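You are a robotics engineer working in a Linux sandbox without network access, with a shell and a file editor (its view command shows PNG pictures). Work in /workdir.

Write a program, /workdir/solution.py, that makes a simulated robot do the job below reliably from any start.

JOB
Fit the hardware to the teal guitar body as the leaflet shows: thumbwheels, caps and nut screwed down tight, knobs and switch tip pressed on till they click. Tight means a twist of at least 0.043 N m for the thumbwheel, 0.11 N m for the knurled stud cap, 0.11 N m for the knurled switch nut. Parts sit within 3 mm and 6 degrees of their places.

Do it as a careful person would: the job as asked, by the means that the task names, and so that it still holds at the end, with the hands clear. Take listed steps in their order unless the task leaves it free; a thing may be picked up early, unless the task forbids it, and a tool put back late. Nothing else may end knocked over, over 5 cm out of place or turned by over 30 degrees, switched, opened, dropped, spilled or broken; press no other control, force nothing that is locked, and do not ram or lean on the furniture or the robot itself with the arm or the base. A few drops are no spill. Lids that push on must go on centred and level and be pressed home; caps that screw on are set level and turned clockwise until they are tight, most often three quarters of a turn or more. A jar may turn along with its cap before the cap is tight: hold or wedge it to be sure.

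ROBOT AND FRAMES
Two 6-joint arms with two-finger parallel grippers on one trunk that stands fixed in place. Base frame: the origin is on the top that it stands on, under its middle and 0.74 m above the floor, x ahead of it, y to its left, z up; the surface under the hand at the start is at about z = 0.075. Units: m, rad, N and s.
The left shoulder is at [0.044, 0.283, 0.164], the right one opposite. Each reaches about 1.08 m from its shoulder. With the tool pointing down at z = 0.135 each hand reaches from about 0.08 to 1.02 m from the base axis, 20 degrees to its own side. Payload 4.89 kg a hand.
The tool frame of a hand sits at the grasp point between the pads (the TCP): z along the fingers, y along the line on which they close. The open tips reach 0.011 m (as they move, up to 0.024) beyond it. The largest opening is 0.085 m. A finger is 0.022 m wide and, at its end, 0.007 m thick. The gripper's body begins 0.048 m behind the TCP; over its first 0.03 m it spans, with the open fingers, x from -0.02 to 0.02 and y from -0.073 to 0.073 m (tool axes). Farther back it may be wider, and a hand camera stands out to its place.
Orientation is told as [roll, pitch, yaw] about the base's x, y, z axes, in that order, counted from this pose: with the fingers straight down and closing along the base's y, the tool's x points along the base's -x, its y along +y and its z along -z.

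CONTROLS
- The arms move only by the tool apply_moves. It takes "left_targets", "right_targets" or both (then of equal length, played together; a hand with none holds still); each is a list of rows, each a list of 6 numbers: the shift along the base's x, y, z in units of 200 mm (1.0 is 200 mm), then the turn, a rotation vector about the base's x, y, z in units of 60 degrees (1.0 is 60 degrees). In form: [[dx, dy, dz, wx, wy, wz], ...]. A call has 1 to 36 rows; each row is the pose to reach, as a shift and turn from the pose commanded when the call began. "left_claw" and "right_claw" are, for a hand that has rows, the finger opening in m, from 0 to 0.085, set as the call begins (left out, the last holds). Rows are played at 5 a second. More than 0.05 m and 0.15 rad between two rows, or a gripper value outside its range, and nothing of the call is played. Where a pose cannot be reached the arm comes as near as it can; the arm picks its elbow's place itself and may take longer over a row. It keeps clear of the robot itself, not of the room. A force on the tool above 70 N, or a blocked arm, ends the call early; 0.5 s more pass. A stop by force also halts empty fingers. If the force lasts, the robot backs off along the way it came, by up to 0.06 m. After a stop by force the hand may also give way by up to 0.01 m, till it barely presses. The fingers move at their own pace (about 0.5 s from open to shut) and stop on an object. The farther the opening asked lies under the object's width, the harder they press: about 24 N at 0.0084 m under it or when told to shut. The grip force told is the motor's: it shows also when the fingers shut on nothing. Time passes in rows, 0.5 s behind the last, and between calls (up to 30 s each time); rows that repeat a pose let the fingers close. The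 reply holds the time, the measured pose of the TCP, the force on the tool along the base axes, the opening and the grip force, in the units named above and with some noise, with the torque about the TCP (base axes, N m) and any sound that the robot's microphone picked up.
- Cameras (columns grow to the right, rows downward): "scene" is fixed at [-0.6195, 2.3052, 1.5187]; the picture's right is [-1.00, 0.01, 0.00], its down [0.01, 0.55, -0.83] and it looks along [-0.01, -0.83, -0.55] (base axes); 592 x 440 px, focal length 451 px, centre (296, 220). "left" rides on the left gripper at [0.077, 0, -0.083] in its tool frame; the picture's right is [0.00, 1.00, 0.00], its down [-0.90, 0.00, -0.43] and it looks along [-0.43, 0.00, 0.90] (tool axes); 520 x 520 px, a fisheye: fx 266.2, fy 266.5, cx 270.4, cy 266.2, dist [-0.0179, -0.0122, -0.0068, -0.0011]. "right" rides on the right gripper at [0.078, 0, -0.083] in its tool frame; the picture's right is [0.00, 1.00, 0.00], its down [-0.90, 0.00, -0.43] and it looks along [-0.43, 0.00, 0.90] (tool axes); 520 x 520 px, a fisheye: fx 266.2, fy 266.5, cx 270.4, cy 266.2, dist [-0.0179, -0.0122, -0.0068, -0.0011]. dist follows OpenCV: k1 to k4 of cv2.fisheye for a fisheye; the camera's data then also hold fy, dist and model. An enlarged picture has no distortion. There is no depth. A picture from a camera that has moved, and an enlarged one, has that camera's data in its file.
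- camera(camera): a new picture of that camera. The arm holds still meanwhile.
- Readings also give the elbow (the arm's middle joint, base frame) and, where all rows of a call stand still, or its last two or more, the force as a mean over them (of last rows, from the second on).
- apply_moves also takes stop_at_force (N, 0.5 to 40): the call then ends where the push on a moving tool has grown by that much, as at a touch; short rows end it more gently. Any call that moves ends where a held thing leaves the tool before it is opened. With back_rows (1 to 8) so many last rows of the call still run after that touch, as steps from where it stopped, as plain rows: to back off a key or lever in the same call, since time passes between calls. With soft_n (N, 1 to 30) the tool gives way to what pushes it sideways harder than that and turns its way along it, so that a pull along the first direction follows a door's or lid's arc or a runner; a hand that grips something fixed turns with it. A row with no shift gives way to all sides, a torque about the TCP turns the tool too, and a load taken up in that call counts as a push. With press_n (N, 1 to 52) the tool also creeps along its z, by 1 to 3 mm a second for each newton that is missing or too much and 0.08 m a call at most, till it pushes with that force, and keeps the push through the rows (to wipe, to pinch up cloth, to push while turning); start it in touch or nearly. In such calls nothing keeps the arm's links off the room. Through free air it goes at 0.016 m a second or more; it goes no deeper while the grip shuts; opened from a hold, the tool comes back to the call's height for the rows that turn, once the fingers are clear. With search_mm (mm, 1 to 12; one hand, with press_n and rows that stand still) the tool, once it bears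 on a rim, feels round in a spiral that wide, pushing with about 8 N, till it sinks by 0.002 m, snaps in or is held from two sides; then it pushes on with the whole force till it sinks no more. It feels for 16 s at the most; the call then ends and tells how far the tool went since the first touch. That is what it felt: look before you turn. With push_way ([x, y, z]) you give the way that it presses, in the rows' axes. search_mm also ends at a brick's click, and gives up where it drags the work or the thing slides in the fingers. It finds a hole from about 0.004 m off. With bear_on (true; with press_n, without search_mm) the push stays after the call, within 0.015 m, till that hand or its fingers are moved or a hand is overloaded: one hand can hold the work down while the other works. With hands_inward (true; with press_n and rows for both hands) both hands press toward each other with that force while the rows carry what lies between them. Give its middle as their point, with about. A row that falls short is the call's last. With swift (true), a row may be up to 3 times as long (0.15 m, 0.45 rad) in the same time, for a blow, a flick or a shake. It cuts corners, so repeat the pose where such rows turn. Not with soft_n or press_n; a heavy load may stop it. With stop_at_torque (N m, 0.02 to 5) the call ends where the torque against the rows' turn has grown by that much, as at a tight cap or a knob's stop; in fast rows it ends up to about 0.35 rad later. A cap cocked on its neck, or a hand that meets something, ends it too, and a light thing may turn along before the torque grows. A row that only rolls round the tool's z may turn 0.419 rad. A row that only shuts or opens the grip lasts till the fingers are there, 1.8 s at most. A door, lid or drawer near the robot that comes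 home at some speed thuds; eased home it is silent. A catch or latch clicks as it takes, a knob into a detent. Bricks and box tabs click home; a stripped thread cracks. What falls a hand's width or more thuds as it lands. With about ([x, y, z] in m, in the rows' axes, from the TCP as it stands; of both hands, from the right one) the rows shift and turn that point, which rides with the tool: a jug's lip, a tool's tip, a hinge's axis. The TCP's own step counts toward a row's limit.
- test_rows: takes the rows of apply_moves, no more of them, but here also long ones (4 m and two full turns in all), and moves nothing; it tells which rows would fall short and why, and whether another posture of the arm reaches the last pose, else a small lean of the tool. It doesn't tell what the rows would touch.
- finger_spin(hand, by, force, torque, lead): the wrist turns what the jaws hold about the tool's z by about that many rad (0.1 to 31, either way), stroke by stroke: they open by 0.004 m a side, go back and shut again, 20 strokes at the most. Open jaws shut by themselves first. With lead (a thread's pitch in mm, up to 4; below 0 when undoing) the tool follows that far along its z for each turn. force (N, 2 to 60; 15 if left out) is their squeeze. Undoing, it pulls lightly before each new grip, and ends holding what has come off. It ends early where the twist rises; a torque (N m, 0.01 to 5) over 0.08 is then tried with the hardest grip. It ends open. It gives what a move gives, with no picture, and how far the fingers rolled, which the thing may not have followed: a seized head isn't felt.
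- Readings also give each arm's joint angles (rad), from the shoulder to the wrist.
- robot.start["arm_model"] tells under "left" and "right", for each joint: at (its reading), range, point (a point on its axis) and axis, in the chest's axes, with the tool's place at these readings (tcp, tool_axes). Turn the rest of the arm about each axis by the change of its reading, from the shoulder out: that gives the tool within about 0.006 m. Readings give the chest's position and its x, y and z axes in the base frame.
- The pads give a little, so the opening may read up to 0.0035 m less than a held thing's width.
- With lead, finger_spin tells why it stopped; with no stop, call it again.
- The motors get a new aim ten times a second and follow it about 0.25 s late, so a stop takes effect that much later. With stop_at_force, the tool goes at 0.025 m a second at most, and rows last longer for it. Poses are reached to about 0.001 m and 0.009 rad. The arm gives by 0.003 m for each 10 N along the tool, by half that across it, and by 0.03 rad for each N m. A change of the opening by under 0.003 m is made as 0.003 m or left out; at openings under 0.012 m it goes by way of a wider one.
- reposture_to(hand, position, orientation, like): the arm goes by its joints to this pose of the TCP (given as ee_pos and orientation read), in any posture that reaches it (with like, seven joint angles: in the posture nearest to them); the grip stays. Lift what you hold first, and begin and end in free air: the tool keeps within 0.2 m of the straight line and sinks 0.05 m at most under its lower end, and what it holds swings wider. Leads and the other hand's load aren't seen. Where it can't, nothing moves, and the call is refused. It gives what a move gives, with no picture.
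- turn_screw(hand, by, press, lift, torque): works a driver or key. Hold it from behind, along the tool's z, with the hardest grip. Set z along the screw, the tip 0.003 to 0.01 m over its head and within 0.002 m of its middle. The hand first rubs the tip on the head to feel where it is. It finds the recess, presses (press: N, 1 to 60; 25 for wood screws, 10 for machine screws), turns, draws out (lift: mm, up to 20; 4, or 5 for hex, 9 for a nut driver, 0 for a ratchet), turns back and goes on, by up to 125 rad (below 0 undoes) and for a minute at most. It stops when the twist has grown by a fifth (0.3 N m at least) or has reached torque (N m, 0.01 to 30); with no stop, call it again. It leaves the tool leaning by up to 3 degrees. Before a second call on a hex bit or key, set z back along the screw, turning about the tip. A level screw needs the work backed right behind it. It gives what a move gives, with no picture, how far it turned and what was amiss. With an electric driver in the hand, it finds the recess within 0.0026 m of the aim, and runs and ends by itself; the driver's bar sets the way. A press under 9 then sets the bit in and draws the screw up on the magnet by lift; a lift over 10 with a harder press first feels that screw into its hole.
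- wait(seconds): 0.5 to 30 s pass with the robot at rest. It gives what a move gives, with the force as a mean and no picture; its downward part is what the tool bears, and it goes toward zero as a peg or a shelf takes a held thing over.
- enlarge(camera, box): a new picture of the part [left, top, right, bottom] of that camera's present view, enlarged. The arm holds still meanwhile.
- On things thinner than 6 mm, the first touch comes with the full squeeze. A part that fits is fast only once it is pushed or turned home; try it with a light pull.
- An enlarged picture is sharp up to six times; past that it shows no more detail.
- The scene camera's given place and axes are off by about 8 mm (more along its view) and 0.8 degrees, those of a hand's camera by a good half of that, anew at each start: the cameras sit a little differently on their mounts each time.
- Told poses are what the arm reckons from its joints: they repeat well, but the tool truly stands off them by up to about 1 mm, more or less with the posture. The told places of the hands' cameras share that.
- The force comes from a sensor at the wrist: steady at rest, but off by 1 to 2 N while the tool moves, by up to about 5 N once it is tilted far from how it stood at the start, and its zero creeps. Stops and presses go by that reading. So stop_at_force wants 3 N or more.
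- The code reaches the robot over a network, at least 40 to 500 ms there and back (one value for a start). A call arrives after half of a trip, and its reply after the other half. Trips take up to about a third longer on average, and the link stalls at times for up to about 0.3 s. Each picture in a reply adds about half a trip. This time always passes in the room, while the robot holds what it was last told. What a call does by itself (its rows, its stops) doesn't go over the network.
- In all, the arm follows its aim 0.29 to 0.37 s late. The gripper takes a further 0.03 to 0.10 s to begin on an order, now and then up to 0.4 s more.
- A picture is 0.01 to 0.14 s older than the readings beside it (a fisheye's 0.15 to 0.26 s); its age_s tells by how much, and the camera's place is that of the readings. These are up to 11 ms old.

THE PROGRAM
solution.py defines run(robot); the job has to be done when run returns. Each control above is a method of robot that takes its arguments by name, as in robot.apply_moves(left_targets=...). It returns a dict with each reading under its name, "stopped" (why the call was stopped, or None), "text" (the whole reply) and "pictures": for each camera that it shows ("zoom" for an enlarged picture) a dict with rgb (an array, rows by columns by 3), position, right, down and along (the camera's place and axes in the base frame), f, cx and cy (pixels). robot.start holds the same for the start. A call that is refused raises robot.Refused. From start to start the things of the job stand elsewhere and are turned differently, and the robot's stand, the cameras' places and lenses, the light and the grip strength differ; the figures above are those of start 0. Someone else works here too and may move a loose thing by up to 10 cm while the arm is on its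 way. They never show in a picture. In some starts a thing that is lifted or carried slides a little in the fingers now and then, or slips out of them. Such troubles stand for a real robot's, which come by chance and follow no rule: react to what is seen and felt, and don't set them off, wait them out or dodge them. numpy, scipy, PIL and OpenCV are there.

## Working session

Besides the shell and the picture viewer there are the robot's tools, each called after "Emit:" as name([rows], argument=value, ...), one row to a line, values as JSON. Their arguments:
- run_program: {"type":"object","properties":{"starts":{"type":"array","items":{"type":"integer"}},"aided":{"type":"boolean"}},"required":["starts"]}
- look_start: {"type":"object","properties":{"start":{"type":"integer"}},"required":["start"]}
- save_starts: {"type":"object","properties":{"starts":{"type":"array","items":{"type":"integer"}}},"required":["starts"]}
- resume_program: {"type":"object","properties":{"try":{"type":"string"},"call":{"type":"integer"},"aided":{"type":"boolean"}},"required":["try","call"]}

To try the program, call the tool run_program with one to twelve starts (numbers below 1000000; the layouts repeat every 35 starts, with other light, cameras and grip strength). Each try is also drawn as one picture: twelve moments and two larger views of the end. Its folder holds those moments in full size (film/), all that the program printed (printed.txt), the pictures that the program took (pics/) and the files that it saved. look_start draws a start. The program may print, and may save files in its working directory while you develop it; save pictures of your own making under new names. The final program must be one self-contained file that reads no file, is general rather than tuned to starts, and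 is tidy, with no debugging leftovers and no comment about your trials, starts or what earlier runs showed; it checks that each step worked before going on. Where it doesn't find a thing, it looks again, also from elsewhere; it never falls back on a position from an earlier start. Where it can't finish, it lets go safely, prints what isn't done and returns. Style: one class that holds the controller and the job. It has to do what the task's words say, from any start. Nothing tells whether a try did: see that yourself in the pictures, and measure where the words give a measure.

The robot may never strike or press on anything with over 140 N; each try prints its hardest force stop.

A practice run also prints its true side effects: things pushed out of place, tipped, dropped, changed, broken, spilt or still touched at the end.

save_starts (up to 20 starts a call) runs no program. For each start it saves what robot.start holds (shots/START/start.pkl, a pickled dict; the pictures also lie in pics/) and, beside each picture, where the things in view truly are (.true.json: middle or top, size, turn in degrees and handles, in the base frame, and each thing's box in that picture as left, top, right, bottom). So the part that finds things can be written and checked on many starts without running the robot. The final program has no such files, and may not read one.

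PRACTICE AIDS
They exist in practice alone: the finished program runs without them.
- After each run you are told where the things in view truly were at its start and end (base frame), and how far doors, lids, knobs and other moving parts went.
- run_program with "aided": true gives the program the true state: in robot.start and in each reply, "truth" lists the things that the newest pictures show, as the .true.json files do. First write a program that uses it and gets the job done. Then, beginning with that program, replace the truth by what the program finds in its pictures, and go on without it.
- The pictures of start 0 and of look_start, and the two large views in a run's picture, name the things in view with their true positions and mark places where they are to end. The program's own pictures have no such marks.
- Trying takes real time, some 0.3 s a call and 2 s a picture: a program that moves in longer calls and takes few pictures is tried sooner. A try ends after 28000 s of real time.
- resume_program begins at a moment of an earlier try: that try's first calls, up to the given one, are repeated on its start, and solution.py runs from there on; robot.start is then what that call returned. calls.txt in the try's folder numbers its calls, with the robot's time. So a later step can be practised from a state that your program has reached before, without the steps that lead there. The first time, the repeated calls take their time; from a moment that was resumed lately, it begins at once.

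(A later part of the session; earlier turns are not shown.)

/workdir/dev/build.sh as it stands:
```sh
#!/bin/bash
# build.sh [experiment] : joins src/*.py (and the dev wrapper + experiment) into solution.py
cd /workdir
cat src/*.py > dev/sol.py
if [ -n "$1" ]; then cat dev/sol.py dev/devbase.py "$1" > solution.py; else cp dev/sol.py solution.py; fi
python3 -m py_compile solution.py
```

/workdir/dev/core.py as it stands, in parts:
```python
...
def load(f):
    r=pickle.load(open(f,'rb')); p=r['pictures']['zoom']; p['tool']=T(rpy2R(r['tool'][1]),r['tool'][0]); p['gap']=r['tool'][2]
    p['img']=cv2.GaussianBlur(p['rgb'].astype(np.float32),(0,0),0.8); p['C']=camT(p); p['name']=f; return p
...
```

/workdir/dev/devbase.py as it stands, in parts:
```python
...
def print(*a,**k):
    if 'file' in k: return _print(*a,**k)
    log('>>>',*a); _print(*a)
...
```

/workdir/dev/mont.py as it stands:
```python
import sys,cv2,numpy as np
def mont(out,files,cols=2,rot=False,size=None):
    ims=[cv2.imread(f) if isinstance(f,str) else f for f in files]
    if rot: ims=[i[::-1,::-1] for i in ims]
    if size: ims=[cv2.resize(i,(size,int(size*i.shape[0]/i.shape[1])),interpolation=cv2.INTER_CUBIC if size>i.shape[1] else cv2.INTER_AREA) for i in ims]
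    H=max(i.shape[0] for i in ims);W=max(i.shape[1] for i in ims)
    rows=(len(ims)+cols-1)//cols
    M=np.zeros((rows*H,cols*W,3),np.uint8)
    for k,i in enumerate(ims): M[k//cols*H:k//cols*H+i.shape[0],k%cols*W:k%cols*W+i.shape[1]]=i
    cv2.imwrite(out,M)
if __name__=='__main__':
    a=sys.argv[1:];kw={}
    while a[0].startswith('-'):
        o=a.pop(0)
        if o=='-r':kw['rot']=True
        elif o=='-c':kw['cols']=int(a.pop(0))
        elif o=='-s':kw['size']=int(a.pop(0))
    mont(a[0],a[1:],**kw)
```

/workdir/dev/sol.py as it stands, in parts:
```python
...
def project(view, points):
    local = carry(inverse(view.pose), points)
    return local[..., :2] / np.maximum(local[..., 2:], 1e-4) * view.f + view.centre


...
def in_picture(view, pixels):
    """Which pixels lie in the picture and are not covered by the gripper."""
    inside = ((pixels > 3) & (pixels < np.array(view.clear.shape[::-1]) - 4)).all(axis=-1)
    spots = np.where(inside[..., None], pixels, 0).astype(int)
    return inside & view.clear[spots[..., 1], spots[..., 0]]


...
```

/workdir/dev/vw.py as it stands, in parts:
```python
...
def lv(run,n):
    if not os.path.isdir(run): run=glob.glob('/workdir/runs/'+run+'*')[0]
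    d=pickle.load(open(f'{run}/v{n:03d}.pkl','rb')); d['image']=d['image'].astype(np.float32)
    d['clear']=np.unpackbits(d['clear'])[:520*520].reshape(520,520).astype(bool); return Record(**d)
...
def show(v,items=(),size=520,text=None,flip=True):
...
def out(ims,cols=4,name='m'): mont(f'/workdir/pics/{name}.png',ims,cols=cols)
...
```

Emit:
run_program(starts=[6,9,12,17], aided=true)

```text
start 6: the program ran to its end; ended at 906 s after 450 calls; force stops 0; side effects: none; picture: runs/029_start6/film.png
truly, at the start (base frame, m): black pickup middle [0.425, 0.354, 0.013], turned -117.0 degrees; pickup ring middle [0.417, 0.269, 0.004], turned -91.0 degrees; silver pickup middle [0.257, 0.404, 0.013], turned -103.0 degrees; pickup ring middle [0.319, 0.297, 0.004], turned -171.0 degrees; saddle bridge middle [0.199, 0.178, 0.007], turned -145.0 degrees; tailpiece middle [0.145, 0.05, 0.008], turned 120.0 degrees; round switch plate middle [0.484, -0.298, 0.018], turned -88.0 degrees; thumbwheel middle [0.544, -0.296, 0.02], turned -88.0 degrees; knurled stud cap middle [0.31, -0.254, 0.006], turned -37.0 degrees; thumbwheel middle [0.545, -0.356, 0.02], turned -88.0 degrees; knurled stud cap middle [0.284, -0.337, 0.006], turned -35.0 degrees; knurled switch nut middle [0.486, -0.358, 0.02], turned -88.0 degrees; switch tip middle [0.38, -0.281, 0.005], turned 35.0 degrees; gold control knob middle [0.21, -0.102, 0.008], turned 179.0 degrees; gold control knob middle [0.351, -0.365, 0.008], turned 34.0 degrees; black control knob middle [0.146, -0.168, 0.008], turned -20.0 degrees
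truly, at the end (base frame, m): black pickup middle [0.4, -0.078, 0.043], turned -91.0 degrees; pickup ring middle [0.399, -0.079, 0.046], turned -91.0 degrees; silver pickup middle [0.257, 0.404, 0.013], turned -103.0 degrees; pickup ring middle [0.319, 0.297, 0.004], turned -171.0 degrees; tailpiece middle [0.401, 0.116, 0.052], turned 90.0 degrees; round switch plate middle [0.484, -0.298, 0.018], turned -88.0 degrees; thumbwheel middle [0.544, -0.296, 0.02], turned -88.0 degrees; knurled stud cap middle [0.31, -0.254, 0.006], turned -37.0 degrees; thumbwheel middle [0.545, -0.356, 0.02], turned -88.0 degrees; knurled stud cap middle [0.284, -0.337, 0.006], turned -35.0 degrees; knurled switch nut middle [0.486, -0.358, 0.02], turned -88.0 degrees; switch tip middle [0.38, -0.281, 0.005], turned 35.0 degrees; gold control knob middle [0.21, -0.102, 0.008], turned 179.0 degrees; gold control knob middle [0.351, -0.365, 0.008], turned 34.0 degrees; black control knob middle [0.146, -0.168, 0.008], turned -20.0 degrees; black control knob middle [0.159, -0.283, 0.008], turned -117.0 degrees
Trying again: flipped.
Trying again: the saddle bridge slipped out of the fingers.
Trying again: the pickup ring slipped out of the fingers.

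start 9: the program ran to its end; ended at 765 s after 416 calls; force stops 0; side effects: none; picture: runs/029_start9/film.png
truly, at the start (base frame, m): black pickup middle [0.364, 0.478, 0.013], turned -83.0 degrees; pickup ring middle [0.229, 0.321, 0.004], turned -59.0 degrees; silver pickup middle [0.573, 0.348, 0.013], turned 64.0 degrees; pickup ring middle [0.383, 0.374, 0.004], turned -79.0 degrees; saddle bridge middle [0.409, 0.296, 0.007], turned 78.0 degrees; round switch plate middle [0.505, -0.283, 0.018], turned -82.0 degrees; thumbwheel middle [0.565, -0.274, 0.02], turned -82.0 degrees; knurled stud cap middle [0.377, -0.266, 0.006], turned -178.0 degrees; thumbwheel middle [0.573, -0.334, 0.02], turned -82.0 degrees; knurled switch nut middle [0.514, -0.342, 0.02], turned -82.0 degrees; switch tip middle [0.429, -0.188, 0.005], turned 111.0 degrees; black control knob middle [0.166, -0.132, 0.008], turned 16.0 degrees; black control knob middle [0.263, -0.349, 0.008], turned -147.0 degrees; guard rail middle [0.589, -0.46, 0.074], turned 0.0 degrees; guard rail middle [0.541, -0.46, 0.074], turned 0.0 degrees; peg board middle [0.539, -0.308, 0.011], turned -82.0 degrees
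truly, at the end (base frame, m): black pickup middle [0.451, -0.028, 0.043], turned -90.0 degrees; pickup ring middle [0.229, 0.321, 0.004], turned -59.0 degrees; silver pickup middle [0.573, 0.348, 0.013], turned 64.0 degrees; pickup ring middle [0.451, -0.028, 0.046], turned -90.0 degrees; saddle bridge middle [0.505, 0.471, 0.007], turned 101.0 degrees; tailpiece middle [0.45, 0.166, 0.052], turned 91.0 degrees; round switch plate middle [0.505, -0.283, 0.018], turned -82.0 degrees; thumbwheel middle [0.565, -0.274, 0.02], turned -82.0 degrees; knurled stud cap middle [0.377, -0.266, 0.006], turned -178.0 degrees; thumbwheel middle [0.573, -0.334, 0.02], turned -82.0 degrees; knurled stud cap middle [0.162, -0.255, 0.006], turned -138.0 degrees; knurled switch nut middle [0.514, -0.342, 0.02], turned -82.0 degrees; switch tip middle [0.429, -0.188, 0.005], turned 111.0 degrees; gold control knob middle [0.113, -0.215, 0.008], turned -14.0 degrees; gold control knob middle [0.172, -0.311, 0.008], turned -12.0 degrees; black control knob middle [0.166, -0.132, 0.008], turned 16.0 degrees
Trying again: flipped.
Trying again: the saddle bridge slipped out of the fingers.
Trying again: the pickup ring slipped out of the fingers.

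start 12: the program ran to its end; ended at 921 s after 456 calls; force stops 0; side effects: none; picture: runs/029_start12/film.png
truly, at the start (base frame, m): black pickup middle [0.228, 0.274, 0.013], turned -5.0 degrees; pickup ring middle [0.444, 0.353, 0.004], turned 68.0 degrees; silver pickup middle [0.568, 0.333, 0.013], turned 83.0 degrees; pickup ring middle [0.269, 0.459, 0.004], turned 31.0 degrees; saddle bridge middle [0.488, 0.468, 0.007], turned 178.0 degrees; tailpiece middle [0.565, 0.486, 0.008], turned -104.0 degrees; round switch plate middle [0.516, -0.227, 0.018], turned -95.0 degrees; thumbwheel middle [0.576, -0.233, 0.02], turned -95.0 degrees; knurled stud cap middle [0.192, -0.052, 0.006], turned -93.0 degrees; thumbwheel middle [0.57, -0.292, 0.02], turned -95.0 degrees; knurled stud cap middle [0.403, -0.26, 0.006], turned 28.0 degrees; knurled switch nut middle [0.511, -0.287, 0.02], turned -95.0 degrees; switch tip middle [0.209, 0.106, 0.005], turned 139.0 degrees; gold control knob middle [0.146, -0.128, 0.008], turned -172.0 degrees; gold control knob middle [0.26, -0.204, 0.008], turned 43.0 degrees; black control knob middle [0.19, -0.258, 0.008], turned 74.0 degrees
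truly, at the end (base frame, m): black pickup middle [0.449, -0.027, 0.043], turned 90.0 degrees; pickup ring middle [0.45, -0.028, 0.046], turned 89.0 degrees; silver pickup middle [0.568, 0.333, 0.013], turned 83.0 degrees; pickup ring middle [0.269, 0.459, 0.004], turned 31.0 degrees; saddle bridge middle [0.531, 0.448, 0.007], turned -60.0 degrees; tailpiece middle [0.449, 0.166, 0.052], turned -90.0 degrees; round switch plate middle [0.516, -0.227, 0.018], turned -95.0 degrees; thumbwheel middle [0.576, -0.233, 0.02], turned -95.0 degrees; knurled stud cap middle [0.192, -0.052, 0.006], turned -93.0 degrees; thumbwheel middle [0.57, -0.292, 0.02], turned -95.0 degrees; knurled stud cap middle [0.403, -0.26, 0.006], turned 28.0 degrees; knurled switch nut middle [0.511, -0.287, 0.02], turned -95.0 degrees; switch tip middle [0.209, 0.106, 0.005], turned 139.0 degrees; gold control knob middle [0.146, -0.128, 0.008], turned -172.0 degrees; gold control knob middle [0.26, -0.204, 0.008], turned 43.0 degrees; black control knob middle [0.19, -0.258, 0.008], turned 74.0 degrees
Trying again: the tailpiece slipped out of the fingers.
Trying again: flipped.
Trying again: the black pickup is not where it was seen.
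Trying again: the pickup ring slipped out of the fingers.

start 17: the program ran to its end; ended at 916 s after 510 calls; force stops 0; side effects: none; picture: runs/029_start17/film.png
truly, at the start (base frame, m): black pickup middle [0.554, 0.391, 0.013], turned 158.0 degrees; pickup ring middle [0.217, 0.173, 0.004], turned 62.0 degrees; silver pickup middle [0.536, 0.479, 0.013], turned 55.0 degrees; pickup ring middle [0.422, 0.412, 0.004], turned -2.0 degrees; saddle bridge middle [0.271, 0.32, 0.007], turned 101.0 degrees; tailpiece middle [0.208, 0.472, 0.008], turned 161.0 degrees; round switch plate middle [0.504, -0.247, 0.018], turned -71.0 degrees; thumbwheel middle [0.56, -0.227, 0.02], turned -71.0 degrees; knurled stud cap middle [0.276, -0.271, 0.006], turned 88.0 degrees; thumbwheel middle [0.58, -0.284, 0.02], turned -71.0 degrees; knurled stud cap middle [0.151, -0.082, 0.006], turned 14.0 degrees; knurled switch nut middle [0.523, -0.304, 0.02], turned -71.0 degrees; switch tip middle [0.254, 0.086, 0.005], turned -79.0 degrees; gold control knob middle [0.2, -0.337, 0.008], turned -155.0 degrees; gold control knob middle [0.384, -0.23, 0.008], turned 103.0 degrees; black control knob middle [0.381, -0.277, 0.008], turned -11.0 degrees
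truly, at the end (base frame, m): black pickup middle [0.451, -0.028, 0.043], turned 90.0 degrees; pickup ring middle [0.451, -0.027, 0.046], turned 90.0 degrees; silver pickup middle [0.536, 0.479, 0.013], turned 55.0 degrees; pickup ring middle [0.422, 0.412, 0.004], turned -2.0 degrees; saddle bridge middle [0.327, 0.32, 0.007], turned 104.0 degrees; tailpiece middle [0.449, 0.166, 0.052], turned 90.0 degrees; round switch plate middle [0.504, -0.247, 0.018], turned -71.0 degrees; thumbwheel middle [0.56, -0.227, 0.02], turned -71.0 degrees; knurled stud cap middle [0.276, -0.271, 0.006], turned 88.0 degrees; thumbwheel middle [0.58, -0.284, 0.02], turned -71.0 degrees; knurled stud cap middle [0.151, -0.082, 0.006], turned 14.0 degrees; knurled switch nut middle [0.523, -0.304, 0.02], turned -71.0 degrees; switch tip middle [0.254, 0.086, 0.005], turned -79.0 degrees; gold control knob middle [0.2, -0.337, 0.008], turned -155.0 degrees; gold control knob middle [0.384, -0.23, 0.008], turned 103.0 degrees; black control knob middle [0.381, -0.277, 0.008], turned -11.0 degrees
Trying again: the tailpiece slipped out of the fingers.
Trying again: the saddle bridge slipped out of the fingers.
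Trying again: flipped.
Trying again: the pickup ring slipped out of the fingers.
```

```bash
cd /workdir; sed -n "/== STEP 7/,/== STEP 9/p" runs/029_start12/log.txt | cut -c1-260 | head -24; for s in 6 17; do sed -n "/SABOTAGE top/,\$p" runs/029_start$s/log.txt | grep -E "STEP|SABOT|sight|truth|shut|>>>|put_down|FAILED|NONE" | cut -c1-200; done
```

```text
== STEP 7 black pickup call 340 t678
  go left [230.5 274.1  32.1] y-0.07 t0.15 gap 80 room 23.3 tests 1 cpu 0.2 
  sight v49 black pickup upright False [228.6 274.3   0. ] r[  0.   0. 176.] d [0. 0.] q ['0.28']
     truth [0.249, 0.217, 0.013] tilt 0 yaw -7.0
stock v51 shelf 0.6270582966961693 kit [ 0.29 -0.38] board [ 544.9 -258.9]
    saddle bridge [530 445   0] 1.00; pickup ring [443 353   0] 0.91; black pickup [248 216   0] 0.77; pickup ring [268 459   0] 0.85; silver pickup [568 333   0] 0.69; gold knob [ 259 -203    0] 0.94; gold knob [ 146 -128    0] 0.94; switch plate [ 516 -227  
>>> Trying again: the black pickup is not where it was seen.
  go left [248.5 216.3  36.8] y-1.71 t0.00 gap 48 room 16.0 tests 1 cpu 0.3 
  sight v52 black pickup upright True [248.5 216.6   0. ] r[  0.    0.  172.7] d [0.  0.3] q ['1.00']
     truth [0.249, 0.217, 0.013] tilt 0 yaw -7.0
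    {'stop_at_force': 5} goal [248.5 216.6  36.8] c360 t720 [249.2 217.6  37.1] [0.002, -0.005, -1.693] F [0.5, -0.9, 1.0] Tz 0.0 gap 47.6 g0 | 
     shut goal [248.5 216.6  36.8] c361 t722 [249.2 217.6  37.1] [0.002, -0.005, -1.693] F [0.0, -0.6, 0.8] Tz -0.01 gap 36.0 g26 | 
  held v53 [-0.8 -0.1 36.9] d [-0.6 -0.1  0.2] r[0.  0.  0.4] q1.00
    {'stop_at_force': 14} goal [248.5 216.6  52.8] c363 t725 [249.5 217.7  52.7] [0.0, -0.005, -1.693] F [0.4, -0.9, -1.4] Tz -0.01 gap 36.0 g27 | 
  go left [449.1 -28.1  67. ] y-0.00 t-0.01 gap 43 room 5.0 tests 1 cpu 0.1 
  held v54 [-0.4 -0.  36.5] d [-0.  -0.4  0.5] r[-0.  0.  0.] q1.00
  site v55 [449.6 -27.8  42. ] r[  0.    0.  -89.9] d [-0.5  0.3] coarse [-0.5  0.3] q0.64
    {'stop_at_force': 4} goal [448.6 -27.8  64.5] c371 t738 [449.3 -27.3  77.3] [0.0, -0.007, 0.003] F [0.5, -1.6, -0.9] Tz -0.02 gap 36.0 g28 | stopped in row 8 (left hand): force
    {'press_n': 7, 'search_mm': 3, 'push_way': [0, 0, -1]} goal [448.6 -27.8  77.3] c372 t757 [448.8 -28.   67. ] [0.023, -0.004, -0.01] F [2.1, 3.7, -0.5] Tz 0.18 gap 36.0 g27 | the left tool went since the first touch: [-0.0008, -0.0006, -0.0001]
  held v56 [-0.6  0.  36.2] d [-0.1 -0.2  0.3] r[ 0. -0. -0.] q1.00
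  go left [449.6 -27.8  77.8] y0.00 t0.00 gap 43 room 15.9 tests 1 cpu 0.0 
     shut goal [449.6 -27.8  95.3] c379 t767 [449.4 -28.5  96.2] [-0.012, 0.004, -0.009] F [0.4, -1.3, 1.0] Tz 0.0 gap 0.0 g22 | 
    {'stop_at_force': 4} goal [449.6 -27.8  74.7] c380 t773 [449.2 -28.4  78.7] [-0.012, 0.004, -0.009] F [0.2, -1.2, 1.5] Tz 0.01 gap 0.0 g22 | stopped in row 26 (left hand): force
  gauge black pickup 4N foot -12.6
SABOTAGE top
>>> Trying again: the pickup ring slipped out of the fingers.
  sight v58 pickup ring upright True [378.5 -45.1  42. ] r[ 0.   0.  91.1] d [ 1.8 -1.3] q ['0.70', '0.59', '0.33', '0.40', '0.72', '0.67']
     truth [0.376, -0.045, 0.053] tilt 19 yaw -89.0
  sight v59 pickup ring upright True [378.5 -44.8  42. ] r[ 0.   0.  91.1] d [0.  0.3] q ['0.70', '0.37', '0.71']
     truth [0.376, -0.045, 0.053] tilt 19 yaw -89.0
     shut goal [344.5 -45.5  64. ] c406 t824 [344.7 -45.3  64.2] [-0.003, 0.002, 0.023] F [-0.4, 0.6, 0.6] Tz -0.01 gap 45.9 g25 | 
  put_down
  sight v61 pickup ring upright True [ 225.4 -182.4    0. ] r[  0.   0. 120.] d [-4.6 -3.7] q ['0.98', '0.23', '0.98']
     truth [0.226, -0.182, 0.004] tilt 0 yaw -60.0
  sight v62 pickup ring upright True [ 225.3 -182.2    0. ] r[  0.   0. 120.] d [-0.1  0.2] q ['1.00', '0.27', '0.99']
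     truth [0.226, -0.182, 0.004] tilt 0 yaw -60.0
     shut goal [ 225.3 -182.2   22. ] c428 t864 [ 224.8 -183.    22. ] [0.0, 0.0, 0.527] F [-0.8, 0.2, 0.8] Tz -0.01 gap 45.9 g24 | 
SABOTAGE top
>>> Trying again: the pickup ring slipped out of the fingers.
  sight v68 pickup ring upright* True [428.8  -1.   48.8] r[  0.    0.  101.6] d [-0.3 -1.4] q ['0.70', '0.99', '0.48', '0.52', '0.71', '0.98']
     truth [0.429, -0.001, 0.053] tilt 19 yaw 102.0
  sight v69 pickup ring flipped* True [427.7  -1.3  45.7] r[  5.9   0.  102.2] d [-1.1 -0.3] q ['0.71', '0.64', '0.48', '0.48', '0.73', '0.85']
     truth [0.429, -0.001, 0.053] tilt 19 yaw 102.0
  sight v70 pickup ring flipped True [422.3  -1.4  42. ] r[  0.    0.  101.7] d [-5.4 -0.1] q ['0.68', '0.63', '0.37', '0.47', '0.76', '0.66']
     truth [0.429, -0.001, 0.053] tilt 19 yaw 102.0
  sight v71 pickup ring upright True [421.   -2.2  42. ] r[  0.   0. 102.] d [-1.3 -0.8] q ['0.75', '0.36', '0.77']
     truth [0.429, -0.001, 0.053] tilt 19 yaw 102.0
  sight v72 pickup ring flipped True [421.   -2.1  42. ] r[  0.    0.  101.7] d [-0.   0.2] q ['0.67', '0.45', '0.73']
     truth [0.429, -0.001, 0.053] tilt 19 yaw 102.0
  sight v73 pickup ring upright True [429.7  -0.2  42. ] r[  0.    0.  101.7] d [8.6 1.8] q ['0.73', '0.45', '0.74']
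     truth [0.429, -0.001, 0.053] tilt 19 yaw 102.0
  sight v74 pickup ring upright True [429.4  -0.2  42. ] r[  0.    0.  101.6] d [-0.2  0. ] q ['0.71', '0.48', '0.72']
     truth [0.429, -0.001, 0.053] tilt 19 yaw 102.0
     shut goal [397.4  -6.8  66.3] c470 t843 [397.9  -6.5  66.3] [-0.001, 0.298, 0.204] F [-0.2, 0.0, 0.3] Tz 0.01 gap 46.1 g43 | 
  put_down
  sight v76 pickup ring upright True [529.7 346.1   0. ] r[  0.    0.  100.4] d [-0.3  0.5] q ['0.98', '0.27', '0.98']
     truth [0.53, 0.347, 0.004] tilt 0 yaw 101.0
     shut goal [529.7 346.1  22. ] c488 t876 [530.6 347.1  22. ] [0.002, -0.002, 0.185] F [0.3, 1.0, 0.5] Tz 0.01 gap 46.1 g44 | 
```

```bash
cd /workdir && dev/build.sh dev/none.py
```

```text
(no output)
```

Emit:
run_program(starts=[9,13,19,37])

```text
start 9: the program ran to its end; ended at 2452 s after 906 calls; force stops 0; side effects: none; picture: runs/030_start9/film.png
truly, at the start (base frame, m): black pickup middle [0.364, 0.478, 0.013], turned -83.0 degrees; pickup ring middle [0.229, 0.321, 0.004], turned -59.0 degrees; silver pickup middle [0.573, 0.348, 0.013], turned 64.0 degrees; pickup ring middle [0.383, 0.374, 0.004], turned -79.0 degrees; saddle bridge middle [0.409, 0.296, 0.007], turned 78.0 degrees; round switch plate middle [0.505, -0.283, 0.018], turned -82.0 degrees; thumbwheel middle [0.565, -0.274, 0.02], turned -82.0 degrees; knurled stud cap middle [0.377, -0.266, 0.006], turned -178.0 degrees; thumbwheel middle [0.573, -0.334, 0.02], turned -82.0 degrees; knurled switch nut middle [0.514, -0.342, 0.02], turned -82.0 degrees; switch tip middle [0.429, -0.188, 0.005], turned 111.0 degrees; black control knob middle [0.166, -0.132, 0.008], turned 16.0 degrees; black control knob middle [0.263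, -0.349, 0.008], turned -147.0 degrees; guard rail middle [0.589, -0.46, 0.074], turned 0.0 degrees; guard rail middle [0.541, -0.46, 0.074], turned 0.0 degrees; peg board middle [0.539, -0.308, 0.011], turned -82.0 degrees
truly, at the end (base frame, m): black pickup middle [0.449, -0.031, 0.043], turned -89.0 degrees; pickup ring middle [0.45, -0.031, 0.046], turned -89.0 degrees; silver pickup middle [0.448, 0.063, 0.043], turned 91.0 degrees; pickup ring middle [0.448, 0.063, 0.046], turned -89.0 degrees; saddle bridge middle [0.447, 0.114, 0.058], turned 90.0 degrees; tailpiece middle [0.447, 0.163, 0.052], turned 91.0 degrees; round switch plate middle [0.532, -0.092, 0.043], turned -163.0 degrees; thumbwheel middle [0.41, 0.113, 0.049], turned -33.0 degrees; knurled stud cap middle [0.406, 0.163, 0.061], turned -147.0 degrees; thumbwheel middle [0.484, 0.114, 0.049], turned -163.0 degrees; knurled stud cap middle [0.488, 0.164, 0.061], turned 177.0 degrees; knurled switch nut middle [0.532, -0.092, 0.047], turned 24.0 degrees; switch tip middle [0.532, -0.092, 0.063], turned -126.0 degrees; gold control knob middle [0.358, 0.077, 0.053], turned -2.0 degrees; gold control knob middle [0.329, 0.124, 0.053], turned 4.0 degrees; black control knob middle [0.351, 0.172, 0.053], turned 36.0 degrees
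Trying again: the fingers did not get round the stud cap.
All parts are fitted.

start 13: the program ran to its end; ended at 2880 s after 1204 calls; force stops 0; side effects: none; picture: runs/030_start13/film.png
truly, at the start (base frame, m): black pickup middle [0.435, 0.294, 0.013], turned 32.0 degrees; pickup ring middle [0.129, 0.08, 0.004], turned -24.0 degrees; silver pickup middle [0.423, 0.419, 0.013], turned -45.0 degrees; pickup ring middle [0.306, 0.401, 0.004], turned 9.0 degrees; saddle bridge middle [0.293, 0.263, 0.007], turned -104.0 degrees; tailpiece middle [0.213, 0.367, 0.008], turned -161.0 degrees; round switch plate middle [0.346, -0.268, 0.018], turned -94.0 degrees; thumbwheel middle [0.406, -0.272, 0.02], turned -94.0 degrees; thumbwheel middle [0.402, -0.332, 0.02], turned -94.0 degrees; knurled stud cap middle [0.375, -0.39, 0.006], turned 53.0 degrees; knurled switch nut middle [0.342, -0.328, 0.02], turned -94.0 degrees; switch tip middle [0.463, -0.271, 0.005], turned 126.0 degrees; gold control knob middle [0.177, -0.338, 0.008], turned 92.0 degrees; gold control knob middle [0.228, -0.312, 0.008], turned 99.0 degrees; black control knob middle [0.141, -0.136, 0.008], turned -160.0 degrees; black control knob middle [0.171, -0.262, 0.008], turned 170.0 degrees
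truly, at the end (base frame, m): black pickup middle [0.348, -0.077, 0.043], turned 89.0 degrees; pickup ring middle [0.348, -0.077, 0.046], turned 89.0 degrees; silver pickup middle [0.348, 0.017, 0.043], turned -91.0 degrees; pickup ring middle [0.349, 0.017, 0.046], turned 89.0 degrees; saddle bridge middle [0.348, 0.068, 0.058], turned -90.0 degrees; tailpiece middle [0.348, 0.117, 0.052], turned -90.0 degrees; round switch plate middle [0.43, -0.139, 0.043], turned -73.0 degrees; thumbwheel middle [0.385, 0.067, 0.049], turned -48.0 degrees; knurled stud cap middle [0.389, 0.117, 0.061], turned 53.0 degrees; thumbwheel middle [0.311, 0.068, 0.049], turned -45.0 degrees; knurled stud cap middle [0.307, 0.118, 0.061], turned 163.0 degrees; knurled switch nut middle [0.429, -0.139, 0.047], turned -100.0 degrees; switch tip middle [0.429, -0.139, 0.063], turned -177.0 degrees; gold control knob middle [0.23, 0.08, 0.053], turned -118.0 degrees; gold control knob middle [0.258, 0.032, 0.053], turned 154.0 degrees; guard rail middle [0.441, -0.51, 0.074], turned 0.0 degrees
Trying again: there is no way to take the stud cap.
Trying again: the fingers did not get round the pickup ring.
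Trying again: the fingers did not get round the switch tip.
All parts are fitted.

start 19: the program ran to its end; ended at 2662 s after 976 calls; force stops 0; side effects: none; picture: runs/030_start19/film.png
truly, at the start (base frame, m): black pickup middle [0.546, 0.37, 0.013], turned 31.0 degrees; pickup ring middle [0.545, 0.494, 0.004], turned -14.0 degrees; silver pickup middle [0.409, 0.331, 0.013], turned 18.0 degrees; pickup ring middle [0.205, 0.408, 0.004], turned -62.0 degrees; saddle bridge middle [0.189, 0.286, 0.007], turned -155.0 degrees; tailpiece middle [0.226, 0.128, 0.008], turned -179.0 degrees; round switch plate middle [0.529, -0.249, 0.018], turned -96.0 degrees; thumbwheel middle [0.589, -0.255, 0.02], turned -96.0 degrees; knurled stud cap middle [0.36, -0.252, 0.006], turned 11.0 degrees; thumbwheel middle [0.583, -0.315, 0.02], turned -96.0 degrees; knurled stud cap middle [0.239, -0.218, 0.006], turned 84.0 degrees; knurled switch nut middle [0.523, -0.308, 0.02], turned -96.0 degrees; switch tip middle [0.431, -0.23, 0.005], turned 22.0 degrees; gold control knob middle [0.377, -0.322, 0.008], turned -85.0 degrees; gold control knob middle [0.176, -0.061, 0.008], turned 131.0 degrees; black control knob middle [0.247, 0.007, 0.008], turned -41.0 degrees
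truly, at the end (base frame, m): black pickup middle [0.448, -0.032, 0.043], turned 91.0 degrees; pickup ring middle [0.448, 0.062, 0.046], turned -90.0 degrees; silver pickup middle [0.447, 0.062, 0.043], turned 91.0 degrees; pickup ring middle [0.449, -0.031, 0.046], turned -90.0 degrees; saddle bridge middle [0.446, 0.112, 0.058], turned -89.0 degrees; tailpiece middle [0.445, 0.162, 0.052], turned -89.0 degrees; round switch plate middle [0.531, -0.092, 0.043], turned -100.0 degrees; thumbwheel middle [0.484, 0.113, 0.049], turned -54.0 degrees; knurled stud cap middle [0.405, 0.162, 0.061], turned 43.0 degrees; thumbwheel middle [0.41, 0.112, 0.049], turned -48.0 degrees; knurled stud cap middle [0.487, 0.163, 0.061], turned 106.0 degrees; knurled switch nut middle [0.531, -0.093, 0.047], turned -85.0 degrees; switch tip middle [0.531, -0.093, 0.063], turned -131.0 degrees; gold control knob middle [0.357, 0.075, 0.053], turned 16.0 degrees; gold control knob middle [0.328, 0.123, 0.053], turned 128.0 degrees; black control knob middle [0.35, 0.171, 0.053], turned -7.0 degrees
Trying again: the tailpiece slipped out of the fingers.
Trying again: the fingers did not get round the tailpiece.
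Trying again: the black pickup slipped out of the fingers.
Trying again: the black pickup slipped out of the fingers.
Trying again: the switch nut slipped out of the fingers.
Trying again: the black knob is not where it was seen.
All parts are fitted.

start 37: the program ran to its end; ended at 3066 s after 1221 calls; force stops 0; side effects: none; picture: runs/030_start37/film.png
truly, at the start (base frame, m): black pickup middle [0.421, 0.377, 0.013], turned -53.0 degrees; pickup ring middle [0.461, 0.476, 0.004], turned 130.0 degrees; silver pickup middle [0.546, 0.373, 0.013], turned -84.0 degrees; pickup ring middle [0.219, 0.248, 0.004], turned 167.0 degrees; saddle bridge middle [0.226, 0.086, 0.007], turned 175.0 degrees; tailpiece middle [0.306, 0.436, 0.008], turned -155.0 degrees; round switch plate middle [0.513, -0.226, 0.018], turned -101.0 degrees; thumbwheel middle [0.572, -0.237, 0.02], turned -101.0 degrees; knurled stud cap middle [0.242, -0.179, 0.006], turned 130.0 degrees; thumbwheel middle [0.56, -0.296, 0.02], turned -101.0 degrees; knurled stud cap middle [0.427, -0.32, 0.006], turned 103.0 degrees; knurled switch nut middle [0.502, -0.285, 0.02], turned -101.0 degrees; switch tip middle [0.172, -0.115, 0.005], turned -52.0 degrees; gold control knob middle [0.26, -0.409, 0.008], turned 50.0 degrees; gold control knob middle [0.598, -0.363, 0.008], turned -99.0 degrees; black control knob middle [0.246, -0.068, 0.008], turned -178.0 degrees
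truly, at the end (base frame, m): black pickup middle [0.448, -0.03, 0.043], turned -90.0 degrees; pickup ring middle [0.448, -0.03, 0.046], turned 90.0 degrees; silver pickup middle [0.447, 0.064, 0.043], turned -90.0 degrees; pickup ring middle [0.447, 0.064, 0.046], turned -90.0 degrees; saddle bridge middle [0.446, 0.116, 0.058], turned -90.0 degrees; tailpiece middle [0.446, 0.164, 0.052], turned -89.0 degrees; round switch plate middle [0.531, -0.09, 0.043], turned -3.0 degrees; thumbwheel middle [0.484, 0.115, 0.049], turned -56.0 degrees; knurled stud cap middle [0.406, 0.164, 0.061], turned 144.0 degrees; thumbwheel middle [0.41, 0.114, 0.049], turned 3.0 degrees; knurled stud cap middle [0.488, 0.165, 0.061], turned -176.0 degrees; knurled switch nut middle [0.531, -0.091, 0.047], turned -88.0 degrees; switch tip middle [0.531, -0.091, 0.063], turned 155.0 degrees; gold control knob middle [0.357, 0.078, 0.053], turned 3.0 degrees; gold control knob middle [0.598, -0.363, 0.008], turned -99.0 degrees; black control knob middle [0.246, -0.068, 0.008], turned -178.0 degrees
Trying again: the thumbwheel has to be taken anew.
Trying again: the black pickup slipped out of the fingers.
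Trying again: there is no way to take the gold knob.
Trying again: there is no way to take the gold knob.
Trying again: there is no way to take the gold knob.
Trying again: there is no way to take the gold knob.
Trying again: there is no way to take the gold knob.
Trying again: there is no way to take the gold knob.
Trying again: there is no way to take the gold knob.
Trying again: there is no way to take the gold knob.
Trying again: there is no way to take the gold knob.
Trying again: there is no way to take the gold knob.
Trying again: there is no way to take the gold knob.
Trying again: there is no way to take the gold knob.
Stopping: the gold knob could not be fitted.
Not done: gold knob, black knob, black knob.
```

```bash
cd /workdir; sed -n "/== STEP 14/,\$p" runs/030_start37/log.txt | cut -c1-300 | head -30; grep -m1 "^stock" runs/030_start37/log.txt
```

```text
== STEP 14 gold knob call 747 t2202
  go right NONE tests 0 cpu 1.9 
  go right NONE tests 0 cpu 10.4 
  go left NONE tests 1 cpu 0.7 
  go left NONE tests 0 cpu 3.4 
stock v120 shelf 0.6258661091554492 kit [ 0.29 -0.38] board [ 537.4 -259.8]
    black knob [ 350 -283    0] 0.88; black knob [245 -68   0] 0.83; gold knob [ 597 -363    0] 0.79
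>>> Trying again: there is no way to take the gold knob.
  go right NONE tests 0 cpu 1.9 
  go right NONE tests 0 cpu 10.3 
  go left NONE tests 1 cpu 0.7 
  go left NONE tests 0 cpu 3.3 
stock v122 shelf 0.6258661091554492 kit [ 0.29 -0.38] board [ 537.7 -260.2]
    black knob [ 350 -283    0] 0.88; black knob [245 -68   0] 0.83; gold knob [ 597 -363    0] 0.67
>>> Trying again: there is no way to take the gold knob.
  go right NONE tests 0 cpu 2.0 
  go right NONE tests 0 cpu 10.3 
  go left NONE tests 1 cpu 0.7 
  go left NONE tests 0 cpu 3.4 
stock v124 shelf 0.6258661091554492 kit [ 0.29 -0.38] board [ 537.9 -259.8]
    black knob [ 350 -283    0] 0.89; black knob [245 -68   0] 0.83
>>> Trying again: there is no way to take the gold knob.
  peer left (-0.015052717463207101,) v131
  peer right (-0.015052717463207101,) v136
body True [446.8  64.3  42.3] r[  0.1  -0.1 -89.6] q0.62
stock v136 shelf 0.6258661091554492 kit [ 0.29 -0.38] board [ 538.  -260.3]
    black knob [ 350 -283    0] 0.89; black knob [246 -67   0] 0.85
  peer left (0.12702533692745893,) v143
  peer right (0.12702533692745893,) v148
body True [447.   64.4  42.4] r[  0.1  -0.5 -89.6] q0.59
stock v16 shelf 0.6258661091554492 kit [ 0.29 -0.38] board [ 538.5 -259.9]
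```

View /workdir/runs/030_start37/film.png

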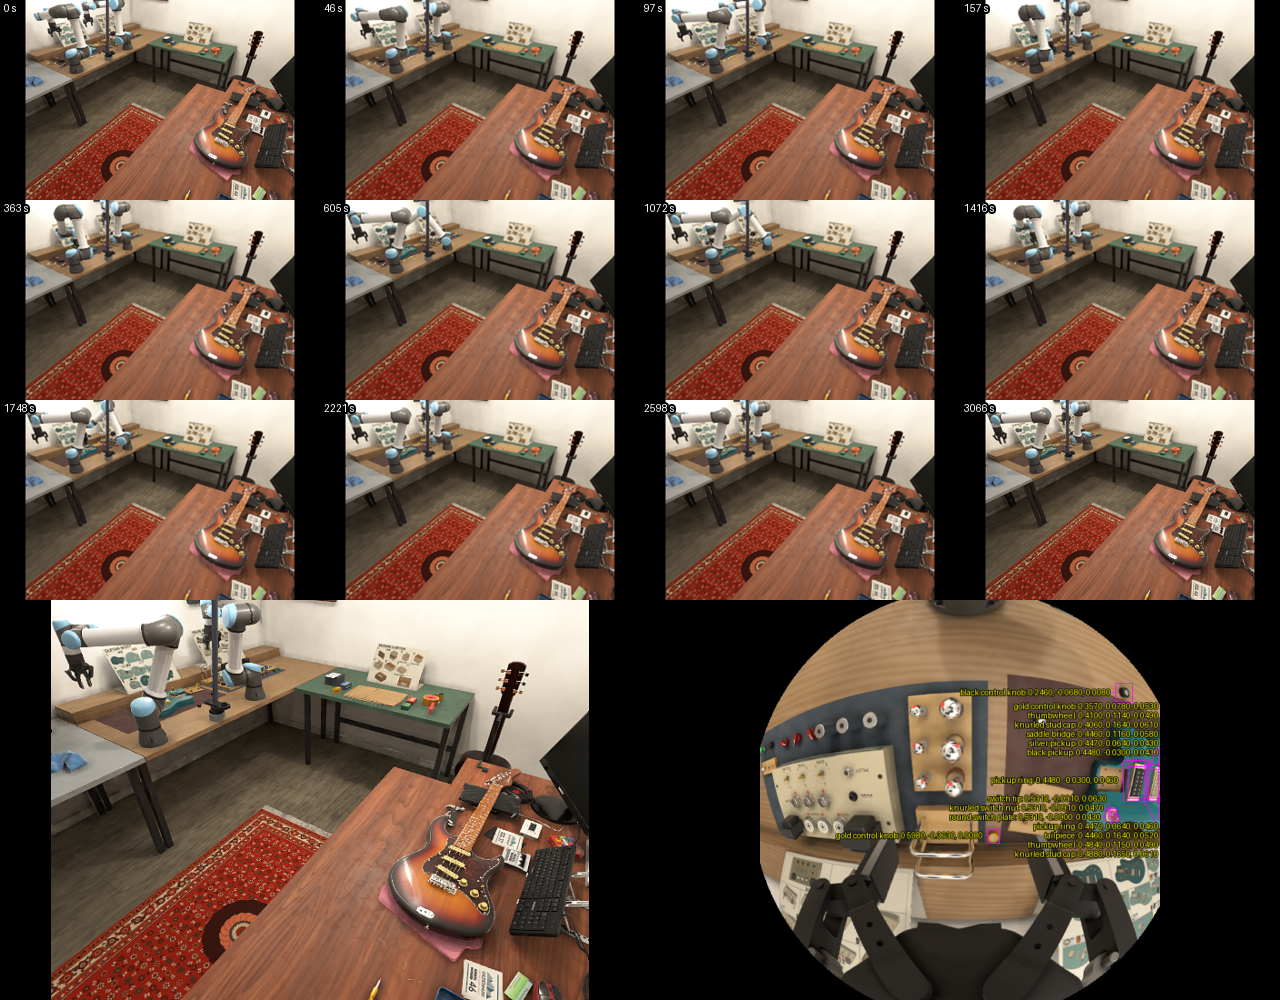

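```bash
cd /workdir/dev && cat > q1.py <<'E'
from vw import *
V=[lv('030_start37',n) for n in (119,121,123)]
for v in V: print(v.n,v.tag,v.pose[:3,3])
ims=[show(v,size=640) for v in V[:1]]
W=[lv('030_start37',n) for n in range(113,160)]
W=[v for v in W if v.tag=='scan' and in_picture(v,project(v,np.array([.59,-.40,0.03])))]
print([(v.n,np.round(v.pose[:3,3],2).tolist()) for v in W])
ims+=[show(v,size=640) for v in W[-3:]]
out(ims,2)
E
python3 q1.py; ls ../shots | head -40; python3 - <<'E'
import json,glob
for f in sorted(glob.glob('/workdir/shots/2/pics/*.true.json')):
    d=json.load(open(f)); d=d if isinstance(d,list) else d.get('things',d)
    for t in d:
        if t['centre'][1]<-.37 : print(f[-20:],{k:v for k,v in t.items() if k!='box'})
E
```

```text
119 scan [ 0.38 -0.36  0.38]
121 scan [ 0.38 -0.36  0.38]
123 scan [ 0.38 -0.36  0.38]
[(119, [0.38, -0.36, 0.38]), (121, [0.38, -0.36, 0.38]), (123, [0.38, -0.36, 0.38]), (132, [0.38, -0.37, 0.38]), (144, [0.38, -0.23, 0.38]), (149, [0.38, -0.36, 0.38]), (151, [0.38, -0.36, 0.38]), (153, [0.38, -0.36, 0.38])]
0
1
10
11
12
13
14
15
16
17
18
19
2
3
35
36
37
38
4
5
6
7
70
71
8
9
s/000_left.true.json {'name': 'gold control knob', 'centre': [0.26, -0.409, 0.008], 'size': [0.025, 0.025, 0.016], 'yaw': 50.0, 'tilt': 0, 'foot_top_z': [0.0, 0.016]}
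/000_right.true.json {'name': 'gold control knob', 'centre': [0.26, -0.409, 0.008], 'size': [0.025, 0.025, 0.016], 'yaw': 50.0, 'tilt': 0, 'foot_top_z': [0.0, 0.016]}
/000_scene.true.json {'name': 'gold control knob', 'centre': [0.26, -0.409, 0.008], 'size': [0.025, 0.025, 0.016], 'yaw': 50.0, 'tilt': 0, 'foot_top_z': [0.0, 0.016]}
```

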